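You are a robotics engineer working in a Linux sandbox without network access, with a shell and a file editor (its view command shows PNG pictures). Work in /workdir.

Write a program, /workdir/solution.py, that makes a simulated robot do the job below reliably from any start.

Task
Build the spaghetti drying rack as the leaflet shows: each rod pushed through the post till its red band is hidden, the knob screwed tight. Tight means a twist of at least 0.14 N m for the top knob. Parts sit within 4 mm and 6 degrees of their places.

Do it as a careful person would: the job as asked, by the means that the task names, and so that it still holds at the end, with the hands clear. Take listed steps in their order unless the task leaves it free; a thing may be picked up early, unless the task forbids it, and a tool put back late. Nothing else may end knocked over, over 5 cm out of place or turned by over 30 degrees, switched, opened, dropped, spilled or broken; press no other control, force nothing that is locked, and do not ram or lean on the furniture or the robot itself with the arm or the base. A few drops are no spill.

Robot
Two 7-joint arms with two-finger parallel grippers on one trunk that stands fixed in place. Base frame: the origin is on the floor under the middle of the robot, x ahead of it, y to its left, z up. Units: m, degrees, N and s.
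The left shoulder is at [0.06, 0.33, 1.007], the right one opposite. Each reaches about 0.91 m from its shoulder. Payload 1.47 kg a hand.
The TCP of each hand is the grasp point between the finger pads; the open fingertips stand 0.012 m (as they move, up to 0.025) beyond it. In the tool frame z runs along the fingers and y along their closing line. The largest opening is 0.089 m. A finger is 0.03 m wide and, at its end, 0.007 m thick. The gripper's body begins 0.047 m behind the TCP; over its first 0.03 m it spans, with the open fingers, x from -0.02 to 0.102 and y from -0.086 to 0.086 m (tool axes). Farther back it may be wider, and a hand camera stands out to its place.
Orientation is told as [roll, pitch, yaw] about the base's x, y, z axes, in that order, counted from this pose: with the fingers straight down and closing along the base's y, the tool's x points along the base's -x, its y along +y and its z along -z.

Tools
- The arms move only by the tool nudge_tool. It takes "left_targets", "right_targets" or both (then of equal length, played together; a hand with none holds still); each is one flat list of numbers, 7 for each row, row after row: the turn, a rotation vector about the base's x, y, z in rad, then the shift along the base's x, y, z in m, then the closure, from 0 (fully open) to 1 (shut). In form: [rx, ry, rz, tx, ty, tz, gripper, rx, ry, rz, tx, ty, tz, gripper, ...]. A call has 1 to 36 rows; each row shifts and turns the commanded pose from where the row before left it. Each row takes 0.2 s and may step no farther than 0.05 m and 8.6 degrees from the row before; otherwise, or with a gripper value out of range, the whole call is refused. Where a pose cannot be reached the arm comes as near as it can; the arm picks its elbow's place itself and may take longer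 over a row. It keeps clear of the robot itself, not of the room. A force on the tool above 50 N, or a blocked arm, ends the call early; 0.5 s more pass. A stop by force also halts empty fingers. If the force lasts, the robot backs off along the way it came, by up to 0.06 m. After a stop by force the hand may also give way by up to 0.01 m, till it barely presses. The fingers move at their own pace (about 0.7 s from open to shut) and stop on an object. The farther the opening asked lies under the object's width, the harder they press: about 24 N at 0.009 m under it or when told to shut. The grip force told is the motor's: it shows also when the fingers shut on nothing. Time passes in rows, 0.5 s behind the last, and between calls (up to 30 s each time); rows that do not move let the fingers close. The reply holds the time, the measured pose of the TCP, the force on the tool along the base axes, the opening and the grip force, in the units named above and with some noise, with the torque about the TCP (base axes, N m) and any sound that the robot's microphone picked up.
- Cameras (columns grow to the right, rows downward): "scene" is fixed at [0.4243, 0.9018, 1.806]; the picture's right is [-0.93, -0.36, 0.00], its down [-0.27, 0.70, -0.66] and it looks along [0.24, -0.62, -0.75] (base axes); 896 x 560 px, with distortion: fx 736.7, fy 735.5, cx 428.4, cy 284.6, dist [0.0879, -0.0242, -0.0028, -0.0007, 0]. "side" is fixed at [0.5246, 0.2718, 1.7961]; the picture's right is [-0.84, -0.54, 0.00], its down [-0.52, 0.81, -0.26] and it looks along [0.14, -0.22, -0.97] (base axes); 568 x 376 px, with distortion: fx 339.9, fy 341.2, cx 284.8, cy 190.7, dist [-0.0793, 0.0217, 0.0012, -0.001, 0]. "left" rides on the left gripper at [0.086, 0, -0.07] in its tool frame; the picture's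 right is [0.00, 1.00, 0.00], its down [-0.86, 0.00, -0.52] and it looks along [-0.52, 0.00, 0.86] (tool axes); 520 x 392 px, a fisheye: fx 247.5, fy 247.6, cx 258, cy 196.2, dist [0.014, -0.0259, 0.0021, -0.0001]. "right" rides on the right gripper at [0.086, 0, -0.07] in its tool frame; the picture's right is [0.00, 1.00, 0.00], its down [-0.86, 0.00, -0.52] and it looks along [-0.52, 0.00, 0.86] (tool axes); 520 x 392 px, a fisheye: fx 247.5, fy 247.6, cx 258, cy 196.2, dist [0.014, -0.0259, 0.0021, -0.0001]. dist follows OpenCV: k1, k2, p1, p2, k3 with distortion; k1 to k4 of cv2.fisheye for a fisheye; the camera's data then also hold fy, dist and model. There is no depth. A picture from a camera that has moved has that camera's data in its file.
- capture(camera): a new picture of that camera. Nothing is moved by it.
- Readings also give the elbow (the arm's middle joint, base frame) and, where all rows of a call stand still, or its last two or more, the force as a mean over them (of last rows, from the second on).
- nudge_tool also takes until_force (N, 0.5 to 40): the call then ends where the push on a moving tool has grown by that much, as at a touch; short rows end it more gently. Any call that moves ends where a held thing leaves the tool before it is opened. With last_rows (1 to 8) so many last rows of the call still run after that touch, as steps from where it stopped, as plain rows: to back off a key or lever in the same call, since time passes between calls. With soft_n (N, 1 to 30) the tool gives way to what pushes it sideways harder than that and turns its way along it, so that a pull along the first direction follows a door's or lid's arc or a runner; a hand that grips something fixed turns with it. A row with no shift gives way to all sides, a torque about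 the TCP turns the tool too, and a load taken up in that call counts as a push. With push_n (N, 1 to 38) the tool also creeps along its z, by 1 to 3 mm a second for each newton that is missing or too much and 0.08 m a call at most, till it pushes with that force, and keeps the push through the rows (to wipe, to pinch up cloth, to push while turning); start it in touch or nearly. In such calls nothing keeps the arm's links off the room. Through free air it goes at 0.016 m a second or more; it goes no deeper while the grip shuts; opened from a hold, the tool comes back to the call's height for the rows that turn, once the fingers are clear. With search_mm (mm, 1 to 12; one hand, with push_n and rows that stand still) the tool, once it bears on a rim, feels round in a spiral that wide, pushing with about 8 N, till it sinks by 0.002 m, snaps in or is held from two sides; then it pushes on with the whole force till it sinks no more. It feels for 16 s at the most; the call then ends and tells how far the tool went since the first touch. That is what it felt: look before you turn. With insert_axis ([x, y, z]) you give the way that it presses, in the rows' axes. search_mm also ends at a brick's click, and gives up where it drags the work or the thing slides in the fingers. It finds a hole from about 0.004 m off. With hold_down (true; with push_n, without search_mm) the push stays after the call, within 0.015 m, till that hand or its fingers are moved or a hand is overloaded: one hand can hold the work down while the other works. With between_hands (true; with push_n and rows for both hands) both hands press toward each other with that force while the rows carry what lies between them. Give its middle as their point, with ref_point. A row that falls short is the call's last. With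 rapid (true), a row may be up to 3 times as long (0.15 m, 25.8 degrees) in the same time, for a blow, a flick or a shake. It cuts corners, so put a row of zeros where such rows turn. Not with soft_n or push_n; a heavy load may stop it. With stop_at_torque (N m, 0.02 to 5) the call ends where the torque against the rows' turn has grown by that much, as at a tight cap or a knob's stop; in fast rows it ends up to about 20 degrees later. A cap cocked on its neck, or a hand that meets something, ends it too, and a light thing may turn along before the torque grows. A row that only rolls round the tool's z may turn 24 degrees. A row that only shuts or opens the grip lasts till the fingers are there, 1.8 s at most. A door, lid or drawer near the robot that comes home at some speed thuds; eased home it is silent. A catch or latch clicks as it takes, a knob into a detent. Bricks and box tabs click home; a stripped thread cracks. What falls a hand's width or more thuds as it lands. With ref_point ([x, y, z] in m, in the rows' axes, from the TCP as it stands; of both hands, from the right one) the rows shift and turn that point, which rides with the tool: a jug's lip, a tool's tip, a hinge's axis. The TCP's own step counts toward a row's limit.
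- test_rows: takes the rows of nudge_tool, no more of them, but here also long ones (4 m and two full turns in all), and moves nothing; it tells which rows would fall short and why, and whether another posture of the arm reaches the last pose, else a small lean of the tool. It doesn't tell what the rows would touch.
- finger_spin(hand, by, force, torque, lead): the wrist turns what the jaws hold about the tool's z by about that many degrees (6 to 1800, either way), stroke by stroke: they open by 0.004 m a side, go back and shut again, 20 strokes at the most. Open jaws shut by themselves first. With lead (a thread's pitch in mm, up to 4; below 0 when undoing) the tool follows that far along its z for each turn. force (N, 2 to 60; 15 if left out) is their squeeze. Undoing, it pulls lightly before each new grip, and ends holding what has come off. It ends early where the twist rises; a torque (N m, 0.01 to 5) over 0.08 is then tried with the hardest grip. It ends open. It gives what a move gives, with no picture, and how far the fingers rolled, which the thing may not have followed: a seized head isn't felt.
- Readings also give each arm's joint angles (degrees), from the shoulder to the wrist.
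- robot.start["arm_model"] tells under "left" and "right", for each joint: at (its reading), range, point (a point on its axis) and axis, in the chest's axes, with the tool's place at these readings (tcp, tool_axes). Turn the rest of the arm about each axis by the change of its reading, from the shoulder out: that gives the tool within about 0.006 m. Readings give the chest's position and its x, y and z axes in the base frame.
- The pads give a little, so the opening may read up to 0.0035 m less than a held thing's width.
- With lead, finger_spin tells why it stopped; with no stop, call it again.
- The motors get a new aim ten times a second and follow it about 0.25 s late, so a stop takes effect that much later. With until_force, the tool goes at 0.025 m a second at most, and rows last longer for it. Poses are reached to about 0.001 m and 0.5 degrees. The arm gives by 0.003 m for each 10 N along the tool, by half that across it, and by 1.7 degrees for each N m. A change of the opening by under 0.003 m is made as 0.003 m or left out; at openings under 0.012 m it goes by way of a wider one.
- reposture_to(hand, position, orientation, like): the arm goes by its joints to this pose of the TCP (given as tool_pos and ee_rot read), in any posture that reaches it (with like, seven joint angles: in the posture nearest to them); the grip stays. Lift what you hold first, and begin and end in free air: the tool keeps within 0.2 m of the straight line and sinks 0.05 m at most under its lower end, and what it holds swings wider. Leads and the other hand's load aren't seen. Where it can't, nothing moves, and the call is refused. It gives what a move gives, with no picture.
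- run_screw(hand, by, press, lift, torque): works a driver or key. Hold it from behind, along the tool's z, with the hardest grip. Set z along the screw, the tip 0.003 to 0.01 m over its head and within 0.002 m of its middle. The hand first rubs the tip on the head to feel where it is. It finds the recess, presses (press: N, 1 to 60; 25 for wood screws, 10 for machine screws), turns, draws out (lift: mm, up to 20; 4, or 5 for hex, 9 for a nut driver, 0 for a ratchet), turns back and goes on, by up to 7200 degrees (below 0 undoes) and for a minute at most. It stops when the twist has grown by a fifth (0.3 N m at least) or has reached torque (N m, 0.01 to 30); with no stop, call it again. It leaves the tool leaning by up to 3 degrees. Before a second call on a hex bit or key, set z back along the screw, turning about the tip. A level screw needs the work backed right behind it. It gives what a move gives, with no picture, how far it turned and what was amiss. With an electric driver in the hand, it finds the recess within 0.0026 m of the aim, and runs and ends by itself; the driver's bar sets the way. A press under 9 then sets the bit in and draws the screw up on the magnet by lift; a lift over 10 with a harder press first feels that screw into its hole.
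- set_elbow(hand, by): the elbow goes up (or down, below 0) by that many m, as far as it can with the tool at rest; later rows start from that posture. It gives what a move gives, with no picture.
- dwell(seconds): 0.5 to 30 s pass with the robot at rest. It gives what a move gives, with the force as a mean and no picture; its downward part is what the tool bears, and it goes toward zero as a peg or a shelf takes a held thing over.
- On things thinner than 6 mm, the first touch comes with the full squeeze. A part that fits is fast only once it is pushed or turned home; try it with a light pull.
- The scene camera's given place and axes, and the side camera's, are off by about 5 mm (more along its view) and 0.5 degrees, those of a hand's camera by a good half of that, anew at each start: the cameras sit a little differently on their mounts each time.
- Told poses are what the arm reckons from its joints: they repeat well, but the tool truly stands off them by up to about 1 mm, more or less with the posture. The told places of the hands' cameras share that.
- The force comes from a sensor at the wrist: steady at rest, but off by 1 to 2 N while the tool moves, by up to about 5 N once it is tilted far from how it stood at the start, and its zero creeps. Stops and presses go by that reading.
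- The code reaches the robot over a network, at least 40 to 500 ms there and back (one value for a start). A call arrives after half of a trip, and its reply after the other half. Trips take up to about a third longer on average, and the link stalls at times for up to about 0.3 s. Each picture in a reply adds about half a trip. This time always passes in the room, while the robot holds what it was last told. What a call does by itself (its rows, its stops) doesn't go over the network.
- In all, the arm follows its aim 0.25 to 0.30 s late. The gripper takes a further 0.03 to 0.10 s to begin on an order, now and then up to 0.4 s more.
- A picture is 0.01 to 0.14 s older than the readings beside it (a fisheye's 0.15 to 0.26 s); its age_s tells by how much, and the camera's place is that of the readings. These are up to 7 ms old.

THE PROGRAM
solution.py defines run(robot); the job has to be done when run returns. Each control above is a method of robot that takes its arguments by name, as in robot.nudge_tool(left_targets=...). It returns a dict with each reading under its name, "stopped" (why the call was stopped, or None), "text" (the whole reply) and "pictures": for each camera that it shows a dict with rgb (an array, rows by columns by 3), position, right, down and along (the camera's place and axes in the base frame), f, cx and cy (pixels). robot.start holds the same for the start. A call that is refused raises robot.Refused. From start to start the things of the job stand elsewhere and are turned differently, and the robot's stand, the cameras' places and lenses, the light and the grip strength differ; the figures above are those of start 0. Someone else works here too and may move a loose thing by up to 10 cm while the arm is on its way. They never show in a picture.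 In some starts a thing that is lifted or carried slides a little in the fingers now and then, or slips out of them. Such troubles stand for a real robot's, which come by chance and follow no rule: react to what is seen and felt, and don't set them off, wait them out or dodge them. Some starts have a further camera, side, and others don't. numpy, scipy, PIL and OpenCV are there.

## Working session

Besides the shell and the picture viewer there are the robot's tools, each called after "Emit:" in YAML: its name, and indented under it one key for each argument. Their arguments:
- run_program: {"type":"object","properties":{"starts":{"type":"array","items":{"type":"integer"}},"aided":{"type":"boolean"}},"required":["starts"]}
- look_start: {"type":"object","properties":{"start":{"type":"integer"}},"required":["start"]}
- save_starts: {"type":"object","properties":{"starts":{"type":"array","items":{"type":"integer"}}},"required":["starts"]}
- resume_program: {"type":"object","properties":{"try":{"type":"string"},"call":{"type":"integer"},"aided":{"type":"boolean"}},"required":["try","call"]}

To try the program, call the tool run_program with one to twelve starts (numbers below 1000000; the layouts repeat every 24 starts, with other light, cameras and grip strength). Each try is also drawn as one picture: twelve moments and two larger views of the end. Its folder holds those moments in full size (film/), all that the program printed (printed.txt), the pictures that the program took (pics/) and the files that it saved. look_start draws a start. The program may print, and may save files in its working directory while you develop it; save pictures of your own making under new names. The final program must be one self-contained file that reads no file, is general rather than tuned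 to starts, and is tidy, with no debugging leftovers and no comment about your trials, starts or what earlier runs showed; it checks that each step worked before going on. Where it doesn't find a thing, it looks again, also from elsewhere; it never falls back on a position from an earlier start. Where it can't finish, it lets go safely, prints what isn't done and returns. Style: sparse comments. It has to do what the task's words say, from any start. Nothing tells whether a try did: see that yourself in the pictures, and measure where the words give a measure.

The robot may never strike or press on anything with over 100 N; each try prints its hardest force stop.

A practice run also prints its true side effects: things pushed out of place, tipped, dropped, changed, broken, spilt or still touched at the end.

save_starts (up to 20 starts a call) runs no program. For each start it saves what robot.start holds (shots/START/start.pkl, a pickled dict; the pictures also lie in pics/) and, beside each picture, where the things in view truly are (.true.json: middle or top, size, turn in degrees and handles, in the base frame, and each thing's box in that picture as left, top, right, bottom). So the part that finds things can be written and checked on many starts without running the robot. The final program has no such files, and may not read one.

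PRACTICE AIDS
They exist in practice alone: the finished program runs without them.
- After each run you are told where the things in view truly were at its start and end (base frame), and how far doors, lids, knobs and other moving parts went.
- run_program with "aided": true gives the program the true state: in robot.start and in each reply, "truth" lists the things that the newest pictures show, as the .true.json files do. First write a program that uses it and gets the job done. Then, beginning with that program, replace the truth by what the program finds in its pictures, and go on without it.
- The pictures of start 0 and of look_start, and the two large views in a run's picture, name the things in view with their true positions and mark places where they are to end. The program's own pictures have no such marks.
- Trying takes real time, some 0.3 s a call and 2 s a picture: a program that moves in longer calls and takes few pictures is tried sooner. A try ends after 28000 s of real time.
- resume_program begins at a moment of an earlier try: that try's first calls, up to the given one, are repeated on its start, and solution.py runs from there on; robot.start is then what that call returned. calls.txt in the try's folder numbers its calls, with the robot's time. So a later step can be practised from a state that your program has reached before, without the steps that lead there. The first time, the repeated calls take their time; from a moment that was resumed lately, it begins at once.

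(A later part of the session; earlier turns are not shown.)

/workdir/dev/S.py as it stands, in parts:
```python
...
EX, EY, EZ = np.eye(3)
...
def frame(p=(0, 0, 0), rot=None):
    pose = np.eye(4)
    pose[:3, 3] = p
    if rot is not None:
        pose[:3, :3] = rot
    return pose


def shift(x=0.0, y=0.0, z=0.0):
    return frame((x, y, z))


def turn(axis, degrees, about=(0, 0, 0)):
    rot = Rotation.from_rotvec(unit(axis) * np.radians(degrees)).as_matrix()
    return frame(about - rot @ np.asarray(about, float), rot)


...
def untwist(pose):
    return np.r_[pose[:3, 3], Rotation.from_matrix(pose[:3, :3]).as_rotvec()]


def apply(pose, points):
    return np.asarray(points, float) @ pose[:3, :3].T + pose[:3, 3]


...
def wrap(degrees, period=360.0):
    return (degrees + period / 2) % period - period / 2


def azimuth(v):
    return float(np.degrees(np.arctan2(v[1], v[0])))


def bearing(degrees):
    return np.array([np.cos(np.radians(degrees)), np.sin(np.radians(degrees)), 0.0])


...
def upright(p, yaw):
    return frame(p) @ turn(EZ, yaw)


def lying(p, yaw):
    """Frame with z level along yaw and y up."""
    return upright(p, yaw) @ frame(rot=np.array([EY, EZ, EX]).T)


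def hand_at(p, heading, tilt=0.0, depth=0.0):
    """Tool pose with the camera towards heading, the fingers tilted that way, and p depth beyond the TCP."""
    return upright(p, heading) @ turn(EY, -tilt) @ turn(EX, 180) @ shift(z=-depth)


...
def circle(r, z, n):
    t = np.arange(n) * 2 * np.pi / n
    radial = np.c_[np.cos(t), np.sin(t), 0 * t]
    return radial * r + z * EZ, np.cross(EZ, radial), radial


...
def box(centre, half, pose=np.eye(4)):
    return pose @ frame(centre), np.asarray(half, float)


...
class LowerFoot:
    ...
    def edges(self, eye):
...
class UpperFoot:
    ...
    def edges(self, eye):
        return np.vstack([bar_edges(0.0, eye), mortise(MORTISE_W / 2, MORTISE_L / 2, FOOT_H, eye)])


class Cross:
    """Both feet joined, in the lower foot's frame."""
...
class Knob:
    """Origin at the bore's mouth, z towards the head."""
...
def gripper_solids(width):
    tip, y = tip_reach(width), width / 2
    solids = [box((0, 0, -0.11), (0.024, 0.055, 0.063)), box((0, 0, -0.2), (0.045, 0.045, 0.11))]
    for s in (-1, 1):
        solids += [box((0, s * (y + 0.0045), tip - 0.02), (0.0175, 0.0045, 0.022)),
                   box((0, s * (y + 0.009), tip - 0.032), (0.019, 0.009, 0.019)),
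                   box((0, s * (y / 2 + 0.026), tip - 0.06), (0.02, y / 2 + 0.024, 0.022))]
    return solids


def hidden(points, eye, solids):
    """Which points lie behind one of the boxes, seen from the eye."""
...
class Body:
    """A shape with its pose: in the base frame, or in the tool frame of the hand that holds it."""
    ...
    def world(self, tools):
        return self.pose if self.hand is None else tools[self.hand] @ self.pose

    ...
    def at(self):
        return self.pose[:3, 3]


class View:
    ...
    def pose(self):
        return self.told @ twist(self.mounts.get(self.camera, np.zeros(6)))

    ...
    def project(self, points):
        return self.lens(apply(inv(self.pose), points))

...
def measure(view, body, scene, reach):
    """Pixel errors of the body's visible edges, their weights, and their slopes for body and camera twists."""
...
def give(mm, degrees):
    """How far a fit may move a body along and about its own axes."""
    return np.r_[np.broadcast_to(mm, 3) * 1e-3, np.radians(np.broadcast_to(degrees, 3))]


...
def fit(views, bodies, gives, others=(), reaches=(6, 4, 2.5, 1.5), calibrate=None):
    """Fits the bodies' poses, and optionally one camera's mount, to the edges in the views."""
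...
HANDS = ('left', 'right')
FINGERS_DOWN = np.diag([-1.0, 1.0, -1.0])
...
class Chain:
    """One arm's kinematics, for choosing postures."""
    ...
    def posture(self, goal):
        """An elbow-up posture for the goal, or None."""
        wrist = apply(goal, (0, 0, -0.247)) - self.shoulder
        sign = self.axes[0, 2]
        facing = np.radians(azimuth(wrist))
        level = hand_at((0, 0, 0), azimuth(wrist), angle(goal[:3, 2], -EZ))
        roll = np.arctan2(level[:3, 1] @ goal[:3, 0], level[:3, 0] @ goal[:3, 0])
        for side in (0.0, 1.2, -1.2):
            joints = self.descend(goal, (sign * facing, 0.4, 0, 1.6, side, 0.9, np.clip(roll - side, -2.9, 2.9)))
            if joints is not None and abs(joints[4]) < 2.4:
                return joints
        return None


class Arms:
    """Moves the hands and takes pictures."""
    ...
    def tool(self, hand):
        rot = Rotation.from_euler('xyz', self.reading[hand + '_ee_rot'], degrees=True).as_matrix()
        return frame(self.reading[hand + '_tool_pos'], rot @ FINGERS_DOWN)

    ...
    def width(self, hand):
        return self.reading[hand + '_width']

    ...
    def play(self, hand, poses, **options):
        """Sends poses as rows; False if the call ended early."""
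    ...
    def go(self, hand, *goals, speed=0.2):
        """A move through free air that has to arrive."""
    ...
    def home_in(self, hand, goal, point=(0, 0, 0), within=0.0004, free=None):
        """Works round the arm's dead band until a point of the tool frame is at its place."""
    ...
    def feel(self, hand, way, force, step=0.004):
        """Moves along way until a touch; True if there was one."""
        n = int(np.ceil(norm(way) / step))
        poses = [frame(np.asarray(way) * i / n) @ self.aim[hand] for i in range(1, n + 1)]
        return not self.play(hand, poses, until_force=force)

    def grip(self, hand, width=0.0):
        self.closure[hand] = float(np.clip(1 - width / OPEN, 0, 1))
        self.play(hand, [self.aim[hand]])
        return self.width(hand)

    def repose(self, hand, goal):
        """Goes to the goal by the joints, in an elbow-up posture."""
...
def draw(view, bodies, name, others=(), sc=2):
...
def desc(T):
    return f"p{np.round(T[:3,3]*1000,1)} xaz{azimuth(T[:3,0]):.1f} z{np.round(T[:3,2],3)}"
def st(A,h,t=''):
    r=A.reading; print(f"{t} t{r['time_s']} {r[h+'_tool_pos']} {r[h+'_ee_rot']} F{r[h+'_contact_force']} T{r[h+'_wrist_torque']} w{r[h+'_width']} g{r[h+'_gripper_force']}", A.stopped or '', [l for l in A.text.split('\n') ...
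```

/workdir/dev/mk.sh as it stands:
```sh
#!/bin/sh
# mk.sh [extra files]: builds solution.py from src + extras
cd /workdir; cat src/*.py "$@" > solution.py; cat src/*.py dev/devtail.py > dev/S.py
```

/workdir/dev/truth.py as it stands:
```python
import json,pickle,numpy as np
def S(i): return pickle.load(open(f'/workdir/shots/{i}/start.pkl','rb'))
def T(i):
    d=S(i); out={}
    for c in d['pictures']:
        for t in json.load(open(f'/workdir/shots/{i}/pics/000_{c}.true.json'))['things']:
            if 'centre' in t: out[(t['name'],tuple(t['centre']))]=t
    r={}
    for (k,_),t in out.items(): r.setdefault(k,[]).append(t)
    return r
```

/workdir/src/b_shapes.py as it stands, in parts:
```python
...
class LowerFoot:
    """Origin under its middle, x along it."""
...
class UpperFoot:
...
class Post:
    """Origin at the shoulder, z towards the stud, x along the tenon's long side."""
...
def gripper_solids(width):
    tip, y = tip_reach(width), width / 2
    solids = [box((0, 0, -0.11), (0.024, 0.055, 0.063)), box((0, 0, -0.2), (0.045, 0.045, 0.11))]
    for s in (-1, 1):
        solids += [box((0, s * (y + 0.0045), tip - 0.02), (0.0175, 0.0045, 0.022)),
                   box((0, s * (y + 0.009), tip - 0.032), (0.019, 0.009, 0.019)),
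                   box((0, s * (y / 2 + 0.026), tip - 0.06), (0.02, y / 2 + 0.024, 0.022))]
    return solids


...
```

```bash
cd /workdir && python3 - <<'EOF'
import re
s=open('src/e_arm.py').read()
s=s.replace("roll = np.arctan2(level[:3, 1] @ goal[:3, 0], level[:3, 0] @ goal[:3, 0])","roll = sign * np.arctan2(level[:3, 1] @ goal[:3, 0], level[:3, 0] @ goal[:3, 0])")
open('src/e_arm.py','w').write(s)
s=open('src/b_shapes.py').read()
s=s.replace("""                   box((0, s * (y / 2 + 0.026), tip - 0.06), (0.02, y / 2 + 0.024, 0.022))]""","""                   box((0, s * (y + 0.014), tip - 0.062), (0.019, 0.018, 0.016)),
                   box((0, s * (y / 2 + 0.025), tip - 0.085), (0.019, y / 2 + 0.02, 0.014))]""")
open('src/b_shapes.py','w').write(s)
EOF
cat > dev/t2.py <<'EOF'
import sys; sys.path.insert(0,'/workdir/dev')
from S import *
from truth import S as ST, T
d=ST(0)
def load(f,mounts={}):
    o=pickle.load(open(f,'rb')); st_=o['state']; cam=f.split('_')[-1][:-4]
    tools={h:frame(st_[h+'_tool_pos'],Rotation.from_euler('xyz',st_[h+'_ee_rot'],degrees=True).as_matrix()@FINGERS_DOWN) for h in HANDS}
    return View(cam,o['pic'],tools,{h:st_[h+'_width'] for h in HANDS},mounts)
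if __name__=='__main__':
    c=Chain(d,'left')
    for hd in (-90,0,90,110,130):
        q=c.posture(hand_at((.61,.09,.8),hd)); print(hd,None if q is None else np.degrees(q).round())
    ims=[]
    for g in ('g0','g0.3','g0.6','g1'):
        v=load(f'/workdir/runs/005_start24/{g}_right.pkl')
        u,w=np.meshgrid(np.arange(0,520,2),np.arange(0,392,2))
        x=(u-v.centre[0])/v.focal[0]; y=(w-v.centre[1])/v.focal[1]; t=np.hypot(x,y)+1e-9
        rays=np.stack([x/t*np.sin(t),y/t*np.sin(t),np.cos(t)],-1).reshape(-1,3)
        P=apply(v.pose,rays*.3); m=hidden(P,v.pose[:3,3],v.solids).reshape(u.shape)
        im=v.rgb[:,:,::-1].copy(); m=cv2.resize(m.astype(np.uint8),(520,392),interpolation=0)
        cs,_=cv2.findContours(m,cv2.RETR_LIST,cv2.CHAIN_APPROX_NONE); cv2.drawContours(im,cs,-1,(0,0,255),1)
        ims.append(im[120:,:])
    cv2.imwrite('dev/v/a.png',np.vstack([np.hstack(ims[:2]),np.hstack(ims[2:])]))
EOF
sh dev/mk.sh; python3 dev/t2.py
```

```text
-90 [ 24.  36.  -0.  95.   0.  49. -66.]
0 [24. 36. -0. 95.  0. 49. 24.]
90 [ 24.  36.  -0.  95.   0.  49. 114.]
110 [ 24.  36.  -0.  95.   0.  49. 134.]
130 [ 24.  36.  -0.  95.   0.  49. 154.]
```

View /workdir/dev/v/a.png

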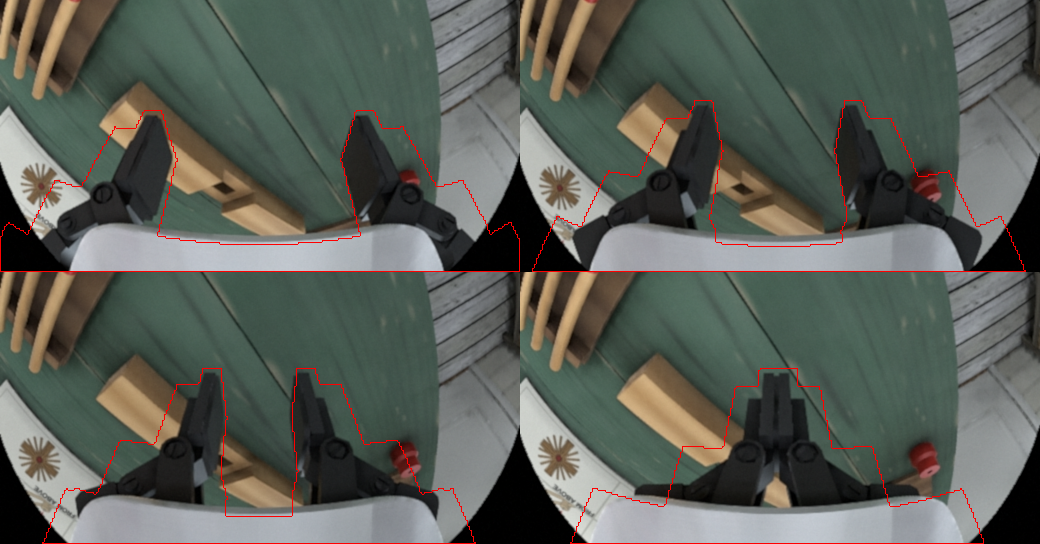

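```bash
cd /workdir && python3 - <<'EOF'
s=open('src/b_shapes.py').read()
s=s.replace("box((0, 0, -0.11), (0.024, 0.055, 0.063))","box((0, 0, -0.108), (0.031, 0.055, 0.063))")
s=s.replace("box((0, s * (y + 0.009), tip - 0.032), (0.019, 0.009, 0.019))","box((0, s * (y + 0.007), tip - 0.032), (0.018, 0.007, 0.018))")
s=s.replace("box((0, s * (y + 0.014), tip - 0.062), (0.019, 0.018, 0.016))","box((0, s * (y + 0.0125), tip - 0.062), (0.017, 0.0145, 0.016))")
open('src/b_shapes.py','w').write(s)
EOF
cat > dev/t3.py <<'EOF'
import sys; sys.path.insert(0,'/workdir/dev')
from t2 import *
tr=T(24)
for k,v in tr.items():
    print(k,[(t['centre'],t.get('yaw'),t.get('size')) for t in v][:2])
R='/workdir/runs/005_start24/'
mounts={}
def V(*n): return [load(R+x+'.pkl',mounts) for x in n]
lf=tr['lower foot'][0]; uf=tr['upper foot'][0]; po=tr['rack post'][0]
L=Body(LowerFoot(),upright((*lf['centre'][:2],.74),lf['yaw']))
vs=V('lf0_left','lf1_left','lf2_left','lf3_left','lf4_left')
t=time.time()
fit(vs,[L],[give((8,8,5),(1,1,5))],calibrate='left',reaches=(10,6,4,2.5,1.5))
print(desc(L.pose),L.score,L.seen,L.spread*1000,mounts['left']*1000,time.time()-t)
for v in vs:
    B=Body(LowerFoot(),L.pose@shift(.003,.003)@turn(EZ,3)); fit([v],[B],[give((8,8,.1),(.1,.1,5))],reaches=(10,6,4,2.5,1.5)); print(' ',desc(B.pose),B.score,B.seen)
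U=Body(UpperFoot(),upright((*uf['centre'][:2],.748),uf['yaw']))
us=V('uf0_left','uf1_left','uf2_left')
fit(us,[U],[give((8,8,5),(1,1,5))],reaches=(10,6,4,2.5,1.5)); print(desc(U.pose),U.score,U.seen,U.spread*1000)
P=Body(Post(),lying(np.array(po['centre'])-bearing(po['yaw'])*.134,po['yaw']))
ps=V('p0_left','p1_left','p2_left','p3_left','p4_left','p5_left','p6_left')
fit(ps,[P],[give((8,8,8),(3,3,15))],reaches=(10,6,4,2.5,1.5)); print(desc(P.pose),P.score,P.seen,P.spread*1000, P.pose[:3,0])
cv2.imwrite('dev/v/a.png',np.vstack([np.hstack([draw(vs[1],[L],None,sc=1),draw(us[0],[U,P],None,sc=1)]),np.hstack([draw(ps[0],[U,P],None,sc=1),draw(ps[4],[U,P],None,sc=1)])]))
EOF
sh dev/mk.sh; python3 dev/t3.py
```

```text
lower foot [([0.714, 0.094, 0.754], -84.0, [0.26, 0.046, 0.028])]
upper foot [([0.732, 0.325, 0.762], 0.0, [0.26, 0.046, 0.028])]
rack post [([0.701, 0.421, 0.766], -90.0, [0.036, 0.036, 0.323])]
drying rod [([0.671, -0.12, 0.766], 13.0, [0.26, 0.012, 0.012]), ([0.677, -0.148, 0.766], 13.0, [0.26, 0.012, 0.012])]
top knob [([0.542, 0.214, 0.758], 117.0, [0.034, 0.034, 0.037])]
tumbler [([0.416, -0.764, 0.674], 180.0, [0.08, 0.078, 0.092])]
p[715.3  93.2 742.8] xaz-84.0 z[0.011 0.003 1.   ] 0.8425824246229207 610 [0.1791 0.1759 0.3671 3.2656 3.2664 2.7089] [-2.44    4.1355  0.7365  3.6777 -1.0927  1.401 ] 0.061087608337402344
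  p[715.4  93.1 742.8] xaz-84.0 z[0.011 0.003 1.   ] 0.9609266833412249 121
  p[715.2  93.2 742.7] xaz-84.0 z[0.012 0.003 1.   ] 0.9379163073043504 130
  p[715.1  94.4 742.8] xaz-84.0 z[0.011 0.003 1.   ] 0.8326090273197301 124
  p[715.6  93.4 742.8] xaz-84.1 z[0.011 0.003 1.   ] 0.9290048459736993 117
  p[714.9  93.1 742.8] xaz-84.1 z[0.011 0.003 1.   ] 0.9514695250063211 115
p[732.4 324.8 751.7] xaz-0.0 z[ 0.005 -0.021  1.   ] 0.856041490134576 171 [0.2209 0.1742 0.1493 6.1078 1.7695 1.3603]
p[689.4 553.9 783.4] xaz3.8 z[ 0.057 -0.993 -0.104] 0.10954175637387678 1033 [ 0.489   0.6295  0.1222  2.7647  2.9714 18.4893] [ 0.9942  0.0655 -0.0852]
```

View /workdir/dev/v/a.png

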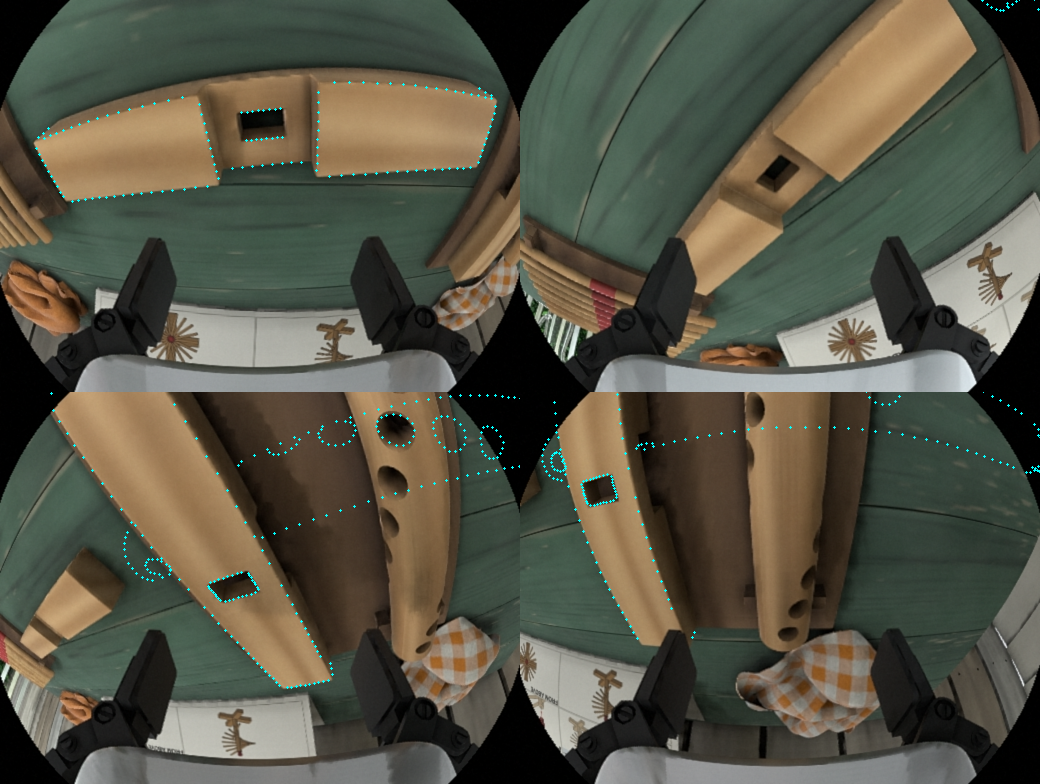

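```bash
cd /workdir && cat > dev/t3.py <<'EOF'
import sys; sys.path.insert(0,'/workdir/dev')
from t2 import *
tr=T(24)
R='/workdir/runs/005_start24/'
mounts={}
def V(*n): return [load(R+x+'.pkl',mounts) for x in n]
lf=tr['lower foot'][0]; uf=tr['upper foot'][0]; po=tr['rack post'][0]; kn=tr['top knob'][0]
L=Body(LowerFoot(),upright((*lf['centre'][:2],.74),lf['yaw']))
U=Body(UpperFoot(),upright((*uf['centre'][:2],.748),uf['yaw']))
P=Body(Post(),lying(np.array(po['centre'])-bearing(po['yaw']+90)*.134,po['yaw']+90))
K=Body(Knob(),frame((*kn['centre'][:2],.777))@turn(EX,180))
vs=V('lf0_left','lf1_left','lf2_left','lf3_left','lf4_left','uf0_left','uf1_left','uf2_left','k0_left','k1_left',*[f'p{i}_left' for i in range(9)])
t=time.time()
fit(vs,[L,U,P,K],[give((8,8,5),(1,1,5)),give((8,8,5),(1,1,5)),give((8,8,8),(3,3,15)),give(8,1)],calibrate='left',reaches=(10,6,4,2.5,1.5,1.5))
for B in (L,U,P,K): print(desc(B.pose),round(B.score,2),B.seen,B.spread*1000, B.pose[:3,0])
print(mounts['left']*1000,time.time()-t)
Bs=[L,U,P,K]
for v in vs:
    s=''
    for B in Bs:
        e,w,_,_=measure(v,B,Bs,2.5)
        s+=f'  {len(e):4d} {np.mean(e[w>.5]) if (w>.5).any() else 0:5.2f} {np.std(e[w>.5]) if (w>.5).any() else 0:4.2f} |'
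    print(s, v.pose[:3,3], v.pose[:3,2])
cv2.imwrite('dev/v/a.png',np.vstack([np.hstack([draw(vs[8],Bs,None,sc=1),draw(vs[12],Bs,None,sc=1)]),np.hstack([draw(vs[16],Bs,None,sc=1),draw(vs[18],Bs,None,sc=1)])]))
EOF
python3 dev/t3.py
```

```text
p[714.7  93.7 741.2] xaz-84.0 z[0.009 0.    1.   ] 0.85 1579 [0.1007 0.1271 0.2054 2.1915 0.5992 0.5948] [ 0.1047 -0.9945 -0.0008]
p[733.  324.5 749. ] xaz-0.0 z[-0.001 -0.006  1.   ] 0.89 997 [0.1225 0.1424 0.2343 2.711  0.8038 0.7942] [ 1.     -0.0005  0.001 ]
p[566.2 421.  767.1] xaz89.9 z[ 1.    -0.001  0.004] 0.75 1855 [0.1196 0.2389 0.1077 0.5211 0.418  3.5151] [0.0009 0.9996 0.0298]
p[542.5 213.4 778.6] xaz-0.0 z[-0.005 -0.003 -1.   ] 0.62 344 [ 0.1794  0.1558  0.2543  6.3245  7.1286 17.4533] [ 1.    -0.    -0.005]
[-2.4704  1.9425  2.1144  0.0573  0.0226  2.8481] 0.7709870338439941
   123 -0.21 0.42 |    84 -0.03 0.22 |    55 -0.11 1.30 |     0  0.00 0.00 | [0.6371 0.0915 0.9116] [ 0.5168 -0.0025 -0.8561]
   128 -0.34 0.66 |    31 -0.22 0.40 |     1  0.00 0.00 |     0  0.00 0.00 | [0.6661 0.0916 0.8623] [ 0.6553 -0.0029 -0.7554]
   126  0.28 1.01 |     3 -1.79 0.11 |     8  0.15 0.51 |     0  0.00 0.00 | [0.6227 0.0921 0.8079] [ 0.9159  0.0002 -0.4015]
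   116  0.08 1.03 |     0  0.00 0.00 |     0  0.00 0.00 |     0  0.00 0.00 | [0.6528 0.1467 0.8707] [ 0.4969 -0.4169 -0.7611]
   114 -0.12 0.43 |     0  0.00 0.00 |     0  0.00 0.00 |     0  0.00 0.00 | [0.6527 0.146  0.8692] [ 0.4921 -0.4218 -0.7615]
   114 -0.08 0.43 |     0  0.00 0.00 |     0  0.00 0.00 |     0  0.00 0.00 | [0.6527 0.146  0.8695] [ 0.4926 -0.4215 -0.7614]
    29  0.23 0.26 |    76 -0.14 0.65 |   111 -0.05 0.60 |     0  0.00 0.00 | [0.6666 0.3219 0.8694] [ 0.656  -0.0029 -0.7547]
   119  0.02 0.39 |    94 -0.22 0.64 |   126  0.07 1.07 |     0  0.00 0.00 | [0.6611 0.3748 0.8647] [ 0.6231 -0.3291 -0.7096]
    23 -0.09 0.40 |    12 -0.40 0.40 |    88 -0.05 0.45 |   101 -0.43 1.29 | [0.4772 0.2115 0.8796] [ 0.5167 -0.0059 -0.8561]
    57  0.37 0.24 |    36 -0.15 0.32 |   128 -0.07 0.62 |    92  0.05 0.87 | [0.4233 0.2119 0.8285] [ 0.8756 -0.0028 -0.4831]
   120  0.11 0.37 |    95 -0.07 0.31 |   125 -0.02 0.68 |     0  0.00 0.00 | [0.6611 0.3762 0.8649] [ 0.6233 -0.3288 -0.7095]
   120  0.12 0.38 |    95 -0.08 0.29 |   125 -0.10 0.72 |     0  0.00 0.00 | [0.6611 0.3762 0.8649] [ 0.6232 -0.3287 -0.7096]
   120  0.08 0.32 |    95 -0.07 0.30 |   125 -0.04 0.75 |     0  0.00 0.00 | [0.6611 0.3762 0.8649] [ 0.6233 -0.3287 -0.7096]
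   120  0.10 0.40 |    95 -0.10 0.29 |   125 -0.04 0.75 |     0  0.00 0.00 | [0.6611 0.3762 0.8649] [ 0.6233 -0.3287 -0.7096]
     0  0.00 0.00 |    70 -0.07 0.68 |   121  0.11 0.95 |     0  0.00 0.00 | [0.7062 0.4174 0.8832] [ 0.6624 -0.0012 -0.7491]
    27 -0.10 0.28 |    67 -0.10 0.28 |   168  0.06 0.50 |     0  0.00 0.00 | [0.6167 0.4174 0.8891] [ 0.5185  0.0026 -0.8551]
    69  0.28 0.83 |    45 -0.06 0.44 |   169  0.04 0.50 |    37 -0.35 1.08 | [0.5182 0.4169 0.8906] [ 0.5105  0.0003 -0.8599]
    47 -0.17 0.73 |    66 -0.11 0.59 |   154 -0.19 0.99 |    47 -0.35 1.21 | [0.4327 0.4172 0.8281] [ 0.9139 -0.0005 -0.4058]
     8  0.23 0.62 |    33  0.21 0.55 |   222  0.17 0.80 |    66 -1.09 0.88 | [0.5218 0.5505 0.8193] [ 0.3099 -0.8602 -0.4051]
```

View /workdir/dev/v/a.png

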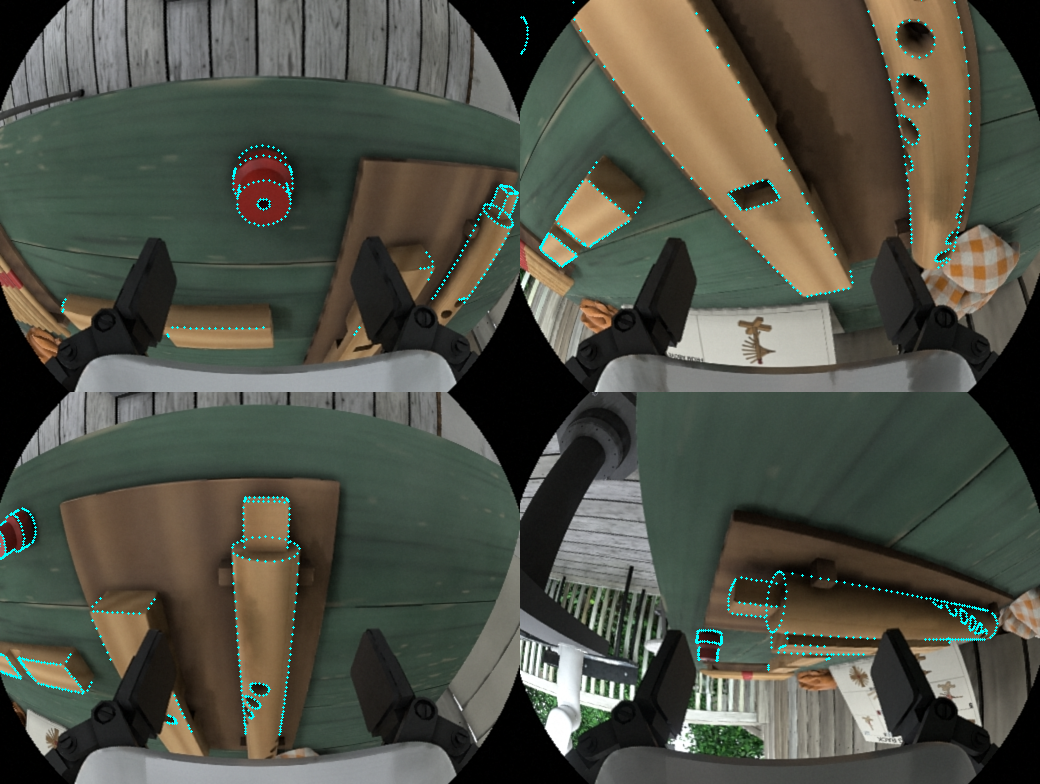

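```bash
cd /workdir && cat > dev/t4.py <<'EOF'
import sys; sys.path.insert(0,'/workdir/dev')
from S import *
from truth import S as ST, T
for i in range(24):
    d=ST(i); tr=T(i); C={h:Chain(d,h) for h in HANDS}
    lf=tr['lower foot'][0]; uf=tr['upper foot'][0]; po=tr['rack post'][0]; kn=tr.get('top knob',[{}])[0]
    rods=sorted([r['centre'] for r in tr['drying rod']],key=lambda c:c[1])
    s=''
    for h,sg in (('left',1),('right',-1)):
        yaw=wrap(lf['yaw']-90,180)+90   # ~+90
        ok=[]
        for off in (0.045,0.09):
          for tilt in (0,25):
            p=np.array([*lf['centre'][:2],.766])+bearing(yaw)*off*sg
            ok.append(int(C[h].posture(hand_at(p,yaw-180 if sg>0 else yaw,tilt)) is not None))
        s+=f' {h}{ok}'
    print(i,'LF',lf['centre'][:2],lf['yaw'],s,'UF',uf['centre'],uf['yaw'],'P',po['centre'][:2],po['yaw'],'K',kn.get('centre'),'R',rods[0][:2],rods[-1][:2],len(rods),tr['drying rod'][0]['yaw'])
EOF
python3 dev/t4.py; cat runs/007_start*/printed.txt | tail -30; cat runs/007_start*/calls.txt | head
```

```text
0 LF [0.714, 0.094] -84.0  left[1, 1, 1, 1] right[0, 1, 0, 1] UF [0.732, 0.325, 0.762] 0.0 P [0.701, 0.421] -90.0 K [0.542, 0.214, 0.758] R [0.723, -0.346] [0.671, -0.12] 9 13.0
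1 LF [0.726, 0.092] -91.0  left[1, 1, 1, 1] right[0, 1, 0, 1] UF [0.761, 0.287, 0.762] -11.0 P [0.701, 0.421] -90.0 K [0.551, 0.281, 0.766] R [0.709, -0.316] [0.72, -0.084] 9 -3.0
2 LF [0.719, 0.102] -101.0  left[1, 1, 1, 1] right[0, 1, 0, 1] UF [0.722, 0.329, 0.762] 1.0 P [0.689, 0.425] -89.0 K [0.547, 0.326, 0.766] R [0.651, -0.336] [0.721, -0.115] 9 -18.0
3 LF [0.735, 0.121] -75.0  left[1, 1, 1, 1] right[0, 0, 0, 0] UF [0.726, 0.328, 0.762] 3.0 P [0.69, 0.423] -87.0 K [0.524, 0.339, 0.766] R [0.699, -0.364] [0.742, -0.136] 9 -11.0
4 LF [0.704, 0.117] -111.0  left[1, 1, 1, 1] right[0, 1, 1, 1] UF [0.732, 0.325, 0.762] 0.0 P [0.701, 0.421] -90.0 K [0.534, 0.354, 0.766] R [0.692, -0.375] [0.632, -0.151] 9 15.0
5 LF [0.737, -0.006] -111.0  left[0, 0, 0, 0] right[1, 1, 1, 1] UF [0.73, 0.224, 0.762] -1.0 P [0.701, 0.321] -91.0 K [0.564, 0.27, 0.766] R [0.682, -0.446] [0.733, -0.22] 9 -13.0
6 LF [0.727, 0.044] -85.0  left[1, 1, 1, 1] right[0, 1, 0, 1] UF [0.729, 0.27, 0.762] 1.0 P [0.695, 0.366] -89.0 K [0.547, 0.225, 0.766] R [0.719, -0.391] [0.728, -0.159] 9 -2.0
7 LF [0.708, 0.097] -71.0  left[1, 1, 1, 1] right[0, 0, 0, 0] UF [0.732, 0.325, 0.762] 0.0 P [0.701, 0.421] -90.0 K [0.544, 0.208, 0.758] R [0.739, -0.368] [0.669, -0.147] 9 18.0
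8 LF [0.766, 0.075] -89.0  left[0, 1, 1, 1] right[0, 0, 0, 0] UF [0.782, 0.275, 0.762] 0.0 P [0.751, 0.371] -90.0 K [0.607, 0.165, 0.758] R [0.695, -0.392] [0.748, -0.166] 9 -13.0
9 LF [0.733, 0.104] -107.0  left[1, 1, 1, 0] right[0, 1, 0, 1] UF [0.732, 0.325, 0.762] 0.0 P [0.701, 0.421] -90.0 K [0.531, 0.334, 0.766] R [0.656, -0.331] [0.654, -0.099] 9 0.0
10 LF [0.732, 0.002] -90.0  left[0, 1, 1, 1] right[0, 1, 1, 1] UF [0.732, 0.225, 0.762] 0.0 P [0.701, 0.321] -90.0 K [0.567, 0.27, 0.766] R [0.684, -0.444] [0.638, -0.217] 9 11.0
11 LF [0.717, 0.087] -82.0  left[1, 1, 1, 1] right[0, 0, 0, 1] UF [0.732, 0.325, 0.762] 0.0 P [0.701, 0.421] -90.0 K [0.548, 0.335, 0.766] R [0.68, -0.351] [0.661, -0.12] 9 5.0
12 LF [0.733, 0.045] -96.0  left[1, 1, 1, 1] right[0, 1, 1, 1] UF [0.727, 0.271, 0.762] 2.0 P [0.692, 0.366] -88.0 K [0.536, 0.219, 0.766] R [0.681, -0.39] [0.631, -0.163] 9 12.0
13 LF [0.732, 0.181] -94.0  left[1, 1, 1, 1] right[0, 0, 0, 0] UF [0.788, 0.399, 0.762] 16.0 P [0.701, 0.521] -90.0 K [0.54, 0.41, 0.766] R [0.73, -0.233] [0.718, -0.002] 9 3.0
14 LF [0.713, 0.05] -101.0  left[1, 1, 1, 1] right[1, 1, 1, 1] UF [0.722, 0.273, 0.762] 1.0 P [0.688, 0.368] -89.0 K [0.523, 0.254, 0.766] R [0.666, -0.407] [0.686, -0.176] 9 -5.0
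15 LF [0.729, 0.141] -94.0  left[1, 1, 1, 1] right[0, 0, 0, 1] UF [0.776, 0.336, 0.762] -176.0 P [0.691, 0.463] -91.0 K [0.554, 0.322, 0.766] R [0.743, -0.272] [0.731, -0.04] 9 3.0
16 LF [0.74, 0.105] -62.0  left[1, 1, 1, 1] right[0, 0, 0, 0] UF [0.723, 0.327, 0.762] 1.0 P [0.69, 0.423] -89.0 K [0.551, 0.287, 0.766] R [0.678, -0.329] [0.687, -0.097] 9 -2.0
17 LF [0.715, 0.098] -79.0  left[1, 1, 1, 1] right[0, 0, 0, 0] UF [0.717, 0.326, 0.762] -5.0 P [0.694, 0.425] -95.0 K [0.522, 0.231, 0.758] R [0.718, -0.346] [0.738, -0.114] 9 -5.0
18 LF [0.719, 0.084] -106.0  left[1, 1, 1, 1] right[0, 1, 1, 1] UF [0.732, 0.325, 0.762] 0.0 P [0.701, 0.421] -90.0 K [0.821, 0.224, 0.757] R [0.714, -0.355] [0.7, -0.123] 9 3.0
19 LF [0.767, 0.124] -97.0  left[0, 0, 1, 0] right[0, 0, 0, 0] UF [0.782, 0.325, 0.762] 0.0 P [0.75, 0.421] -90.0 K [0.605, 0.348, 0.766] R [0.707, -0.329] [0.696, -0.097] 9 3.0
20 LF [0.739, 0.092] -88.0  left[1, 1, 1, 1] right[0, 0, 0, 1] UF [0.732, 0.325, 0.762] 0.0 P [0.701, 0.421] -90.0 K [0.546, 0.208, 0.758] R [0.71, -0.363] [0.669, -0.135] 9 10.0
21 LF [0.73, 0.128] -86.0  left[1, 1, 1, 1] right[0, 0, 0, 0] UF [0.752, 0.373, 0.762] 177.0 P [0.698, 0.467] -91.0 K [0.556, 0.407, 0.766] R [0.693, -0.326] [0.703, -0.095] 9 -3.0
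22 LF [0.715, 0.098] -90.0  left[1, 1, 1, 1] right[0, 1, 0, 1] UF [0.732, 0.325, 0.762] 0.0 P [0.701, 0.421] -90.0 K [0.555, 0.357, 0.766] R [0.635, -0.336] [0.707, -0.115] 9 -18.0
23 LF [0.715, 0.121] -111.0  left[1, 1, 1, 1] right[0, 1, 1, 1] UF [0.732, 0.325, 0.762] 0.0 P [0.701, 0.421] -90.0 K [0.557, 0.325, 0.766] R [0.688, -0.348] [0.669, -0.117] 9 5.0
left_wrist_torque: [0.07, 0.29, -0.02]
left_width: 0.0
left_gripper_force: 22.1
left_joint angles: [0.3, 41.1, 26.6, 98.4, -24.2, 46.3, 38.3]
left_elbow: [0.288, 0.3049, 1.1968]
right_tool_pos: [0.4996, -0.3502, 1.0005]
right_ee_rot: [0.1, 30.1, -179.7]
right_contact_force: [0.2, -0.9, -0.5]
right_mean force: [0.25, -0.92, -0.55]
right_wrist_torque: [0.12, 0.0, 0.07]
right_width: 0.0888
right_gripper_force: 0.1
right_joint angles: [-2.2, -25.7, -0.8, 148.1, 2.6, 27.5, -5.2]
right_elbow: [-0.02, -0.328, 1.294]
left joints allow a turn about the tool's z of: [230.0, -180.0]
chest position: [-0.0004, 0.0001, 1.007]
chest axes: [[1.0, 0.0, 0.0005], [0.0, 1.0, 0.0], [-0.0005, 0.0, 1.0]]
dwell 69.0 [0.5997, 0.1, 0.7646] [-0.1, 0.1, 179.9] [-7.5, 4.2, 15.2] [0.07, 0.26, -0.03] 0.0 21.3 [0.3, 41.1, 26.6, 98.4, -24.2, 46.3, 38.3] None
up10 70.4 [0.5995, 0.0999, 0.7671] [-0.1, 0.1, 179.9] [0.1, -0.1, -0.1] [0.0, 0.01, 0.0] 0.0 21.8 [0.3, 40.7, 26.7, 98.6, -24.0, 46.4, 38.2] None
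up 72.5 [0.6003, 0.1005, 0.8864] [-0.1, 0.1, 179.9] [-0.2, -0.3, -0.1] [0.04, -0.04, 0.0] 0.0 22.4 [-1.8, 29.9, 30.4, 94.4, -17.0, 60.3, 33.7] None
{'stopped': None, 'text': 'left hand would fall short: row 1 (row 1: the arm is stretched; short by 0.184 m and 0.0 degrees; no clear posture reaches the last pose from here)', 'left hand would fall short': 'row 1 (row 1: the arm is stretched; short by 0.184 m and 0.0 degrees; no clear posture reaches the last pose from here)', 'pictures': {}}
every row is in reach
g0.9 74.9 [0.6001, 0.1004, 0.8864] [-0.1, 0.1, 179.9] [0.1, 0.2, 0.0] [-0.04, 0.02, 0.0] 0.0099 0.1 [-1.8, 29.9, 30.4, 94.4, -17.0, 60.3, 33.7] None
g0.8 76.1 [0.6001, 0.1004, 0.8864] [-0.1, 0.1, 179.9] [-0.1, 0.0, -0.1] [-0.01, -0.02, 0.0] 0.0179 0.1 [-1.8, 29.9, 30.4, 94.4, -17.0, 60.3, 33.7] None
g0.7 77.2 [0.6001, 0.1004, 0.8864] [-0.1, 0.1, 179.9] [0.0, 0.0, -0.2] [0.0, 0.0, -0.01] 0.0269 0.0 [-1.8, 29.9, 30.4, 94.4, -17.0, 60.3, 33.7] None
g0.6 78.4 [0.6001, 0.1003, 0.8864] [-0.1, 0.1, 179.9] [0.1, 0.1, 0.0] [-0.02, 0.01, -0.01] 0.0361 0.0 [-1.8, 29.9, 30.4, 94.4, -17.0, 60.3, 33.7] None
g0.5 79.6 [0.6001, 0.1004, 0.8864] [-0.1, 0.1, 179.9] [-0.1, 0.0, 0.0] [-0.02, -0.01, -0.01] 0.0449 0.1 [-1.8, 29.9, 30.4, 94.4, -17.0, 60.3, 33.7] None
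g0.4 80.7 [0.6001, 0.1004, 0.8864] [-0.1, 0.1, 179.9] [0.0, -0.1, 0.0] [0.01, 0.0, 0.0] 0.0529 0.0 [-1.8, 29.9, 30.4, 94.4, -17.0, 60.3, 33.7] None
g0.2 81.9 [0.6001, 0.1004, 0.8864] [-0.1, 0.1, 179.9] [-0.1, 0.0, -0.2] [-0.01, -0.02, 0.0] 0.0708 0.1 [-1.8, 29.9, 30.4, 94.4, -17.0, 60.3, 33.7] None
g0 83.0 [0.6001, 0.1004, 0.8864] [-0.1, 0.1, 179.9] [0.1, 0.1, -0.1] [-0.02, 0.02, 0.0] 0.0888 0.1 [-1.8, 29.9, 30.4, 94.4, -17.0, 60.3, 33.7] None
1 3.8 s reposture_to
2 7.6 s reposture_to
3 8.8 s dwell
4 10.8 s nudge_tool
5 12.0 s dwell
6 13.2 s dwell
7 14.4 s dwell
8 15.8 s nudge_tool
9 17.1 s nudge_tool
10 18.5 s nudge_tool
```

```bash
cd /workdir && cat > dev/devtail.py <<'EOF'

# ======== dev helpers
import pickle, time, os
np.set_printoptions(precision=4, suppress=True, linewidth=170)
def draw(view, bodies, name, others=(), sc=2):
    im = cv2.resize(view.rgb[:, :, ::-1], None, fx=sc, fy=sc, interpolation=cv2.INTER_CUBIC)
    cam = view.pose
    solids = view.solids + [(b.world(view.tools) @ at, half) for b in list(bodies)+list(others) for at, half in b.shape.solids]
    for b in bodies:
        w = b.world(view.tools); e = b.shape.edges(apply(inv(w), cam[:3, 3])); P = apply(w, e[:, :3]); h = hidden(P, cam[:3, 3], solids)
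        for u, hh in zip(view.project(P), h):
            if not hh and abs(u).max()<3000:
                c=np.round(u * sc + (sc-1)/2).astype(int)
                if sc>1: cv2.circle(im, tuple(c), 1, (255, 255, 0), -1)
                elif 0<=c[0]<im.shape[1] and 0<=c[1]<im.shape[0]: im[c[1],c[0]]=(255,255,0)
    if name: cv2.imwrite(name, im)
    return im
def desc(T):
    return f"p{np.round(T[:3,3]*1000,1)} xaz{azimuth(T[:3,0]):.1f} z{np.round(T[:3,2],3)}"
def rel(T):
    v=untwist(T); return f"{np.round(v[:3]*1000,1)}mm {np.round(np.degrees(v[3:]),1)}deg"
def st(A,h,t=''):
    r=A.reading; print(f"{t} t{r['time_s']} {r[h+'_tool_pos']} {r[h+'_ee_rot']} F{r[h+'_contact_force']} T{r[h+'_wrist_torque']} w{r[h+'_width']} g{r[h+'_gripper_force']}", A.stopped or '', [l for l in A.text.split('\n') if not l.startswith(('left_','right_','chest','time_s')) and 'joints allow' not in l and l!=A.stopped] or '')
_look=Arms.look; _call=Arms.call; _n=[0,0]
def look(self,camera):
    r=self.robot.capture(camera=camera); _n[0]+=1; _n[1]+=1; self.truth=r.get('truth')
    v=View(camera, r['pictures'][camera], self.tools(), {h: self.width(h) for h in HANDS}, self.mounts); v.n=_n[0]
    pickle.dump(dict(camera=camera,pic=r['pictures'][camera],tools=v.tools,widths=v.widths,truth=self.truth,mounts=dict(self.mounts)),open(f'v{_n[0]:03d}.pkl','wb'))
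    return v
def call(self,control,**kw):
    _n[1]+=1
    return _call(self,control,**kw)
Arms.look=look; Arms.call=call
def loadv(f,mounts=None):
    o=pickle.load(open(f,'rb')); v=View(o['camera'],o['pic'],o['tools'],o['widths'],o['mounts'] if mounts is None else mounts); v.truth=o['truth']; return v
def tru(A,name):
    return [t for t in (A.truth or []) if t['name']==name and 'centre' in t]
EOF
cat > dev/x1.py <<'EOF'

def run(robot):
    A=Arms(robot); A.truth=robot.start['truth']; L,Rr='left','right'
    lf,uf,po,kn=[tru(A,n)[0] for n in ('lower foot','upper foot','rack post','top knob')]
    LF=Body(LowerFoot(),upright((*lf['centre'][:2],.74),wrap(lf['yaw']-90,180)+90))
    UF=Body(UpperFoot(),upright((*uf['centre'][:2],.748),wrap(uf['yaw'],180)))
    P=Body(Post(),lying(np.array(po['centre'])-bearing(po['yaw']+90)*.134,po['yaw']+90))
    A.repose(Rr,hand_at((.5,-.3,.98),0,15)); A.repose(L,hand_at((.6,.25,.92),0,10)); st(A,L)
    vs=[A.look(L)]
    for p,hd in (((.66,.30,.86),0),((.66,.22,.85),-50),((.68,.2,.85),50),(apply(LF.pose,(.05,0,.1)),azimuth(LF.pose[:3,0])-180)):
        A.go(L,hand_at(p,hd)); vs.append(A.look(L))
    G=[give((8,8,2),(.3,.3,5)),give((8,8,2),(.3,.3,5)),give((8,8,2),(1,3,15))]
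    fit(vs,[LF,UF,P],G,calibrate=L,reaches=(10,6,4,2.5,1.5,1.5))
    for B in (LF,UF,P): print(desc(B.pose),B.score,B.seen)
    print(A.mounts)
    z0=LF.at[2]
    g=hand_at(apply(LF.pose,(.04,0,.027)),azimuth(LF.pose[:3,0])-180)
    A.grip(L,.07); A.go(L,shift(z=.04)@g); A.go(L,g,speed=.08); st(A,L,'at'); A.grip(L); st(A,L,'grip')
    LF.pose=inv(A.tool(L))@LF.pose; LF.hand=L
    A.go(L,shift(z=.04)@g,speed=.1); st(A,L,'lift')
    v=A.look(L); old=LF.pose; fit([v],[LF],[give((3,2,2),(1,4,2))]); print('in hand',rel(inv(old)@LF.pose),LF.score); draw(v,[LF],'d1.png')
    W=upright((.61,.08,z0),80)
    goal=W@inv(LF.pose)
    A.go(L,shift(z=.04)@goal,shift(z=.006)@goal,speed=.12); print(A.feel(L,(0,0,-.012),3,.002)); st(A,L,'down')
    LF.pose=LF.world(A.tools()); LF.hand=None; print(desc(LF.pose))
    A.grip(L,.07); A.go(L,shift(z=.08)@A.aim[L])
    LF.pose=upright((*LF.at[:2],z0),azimuth(LF.pose[:3,0]))
    v=A.look(L); fit([v],[LF],[give((3,3,.1),(.1,.1,2))]); print(desc(LF.pose),LF.score)
    # upper foot
    g=hand_at(apply(UF.pose,(-.045,0,.028)),azimuth(UF.pose[:3,0]))
    A.grip(L,.066); A.go(L,shift(z=.08)@g); v=A.look(L); fit([v],[UF],[give((3,3,.1),(.1,.1,2))],[P]); print(desc(UF.pose),UF.score)
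    g=hand_at(apply(UF.pose,(-.045,0,.028)),azimuth(UF.pose[:3,0]))
    A.go(L,shift(z=.03)@g); A.go(L,g,speed=.08); st(A,L,'at'); A.grip(L); st(A,L,'grip')
    UF.pose=inv(A.tool(L))@UF.pose; UF.hand=L
    A.go(L,shift(z=.05)@g,speed=.1); st(A,L,'lift')
    v=A.look(L); old=UF.pose; fit([v],[UF],[give((3,2,2),(1,4,2))]); print('in hand',rel(inv(old)@UF.pose),UF.score); draw(v,[UF],'d2.png')
    seat=LF.pose@turn(EZ,-90)
    goal=seat@inv(UF.pose)
    A.go(L,shift(z=.06)@goal,shift(z=.02)@goal,speed=.15)
    v=A.look(L); old=LF.pose; fit([v],[LF,UF],[give((2,2,.1),(.1,.1,2)),give(1,1)]); print('over',rel(inv(old)@LF.pose),LF.score,UF.score); draw(v,[LF,UF],'d3.png')
    seat=LF.pose@turn(EZ,-90); goal=seat@inv(UF.pose)
    A.go(L,shift(z=.017)@goal,speed=.05); print(rel(inv(seat)@UF.world(A.tools())))
    A.home_in(L,shift(z=.017)@goal,apply(UF.pose,(0,0,0))); print(rel(inv(seat)@UF.world(A.tools()))); print('CALL',_n[1])
    for i in range(3):
        t=A.feel(L,(0,0,-.008),5,.002); st(A,L,f'feel {t}'); print(rel(inv(seat)@UF.world(A.tools())))
        if t: break
    v=A.look(L); draw(v,[LF,UF],'d4.png')
    A.play(L,[A.aim[L]]*3,push_n=20,search_mm=3); st(A,L,'search'); print(rel(inv(seat)@UF.world(A.tools())))
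    v=A.look(L); draw(v,[LF,UF],'d5.png')
    print([ (t['name'],t['centre'],t['yaw']) for t in A.truth if 'foot' in t['name']])
    A.go(L,shift(z=.012)@A.tool(L),speed=.03); st(A,L,'pull')
    v=A.look(L); draw(v,[LF,UF],'d6.png')
    print([ (t['name'],t['centre'],t['yaw']) for t in A.truth if 'foot' in t['name']])
    A.feel(L,(0,0,-.02),8,.002); st(A,L,'down')
    A.grip(L,.07); A.go(L,shift(z=.08)@A.aim[L])
    X=Body(Cross(),LF.pose); v=A.look(L); fit([v],[X],[give((3,3,1),(.1,.1,2))]); print(desc(X.pose),X.score); draw(v,[X],'d7.png')
    print('CALL',_n[1])
    pickle.dump(dict(X=X.pose,P=P.pose,mounts=A.mounts,start={k:v for k,v in robot.start.items() if k!='pictures'}),open('state.pkl','wb'))
EOF
cat > dev/mk.sh <<'EOF'
#!/bin/sh
# mk.sh [extra files]: builds solution.py from src + extras
cd /workdir; cat src/*.py dev/devtail.py > dev/S.py
if [ $# -gt 0 ]; then cat dev/S.py "$@" > solution.py; else cat src/*.py > solution.py; fi
EOF
sh dev/mk.sh dev/x1.py
```

```text
(no output)
```

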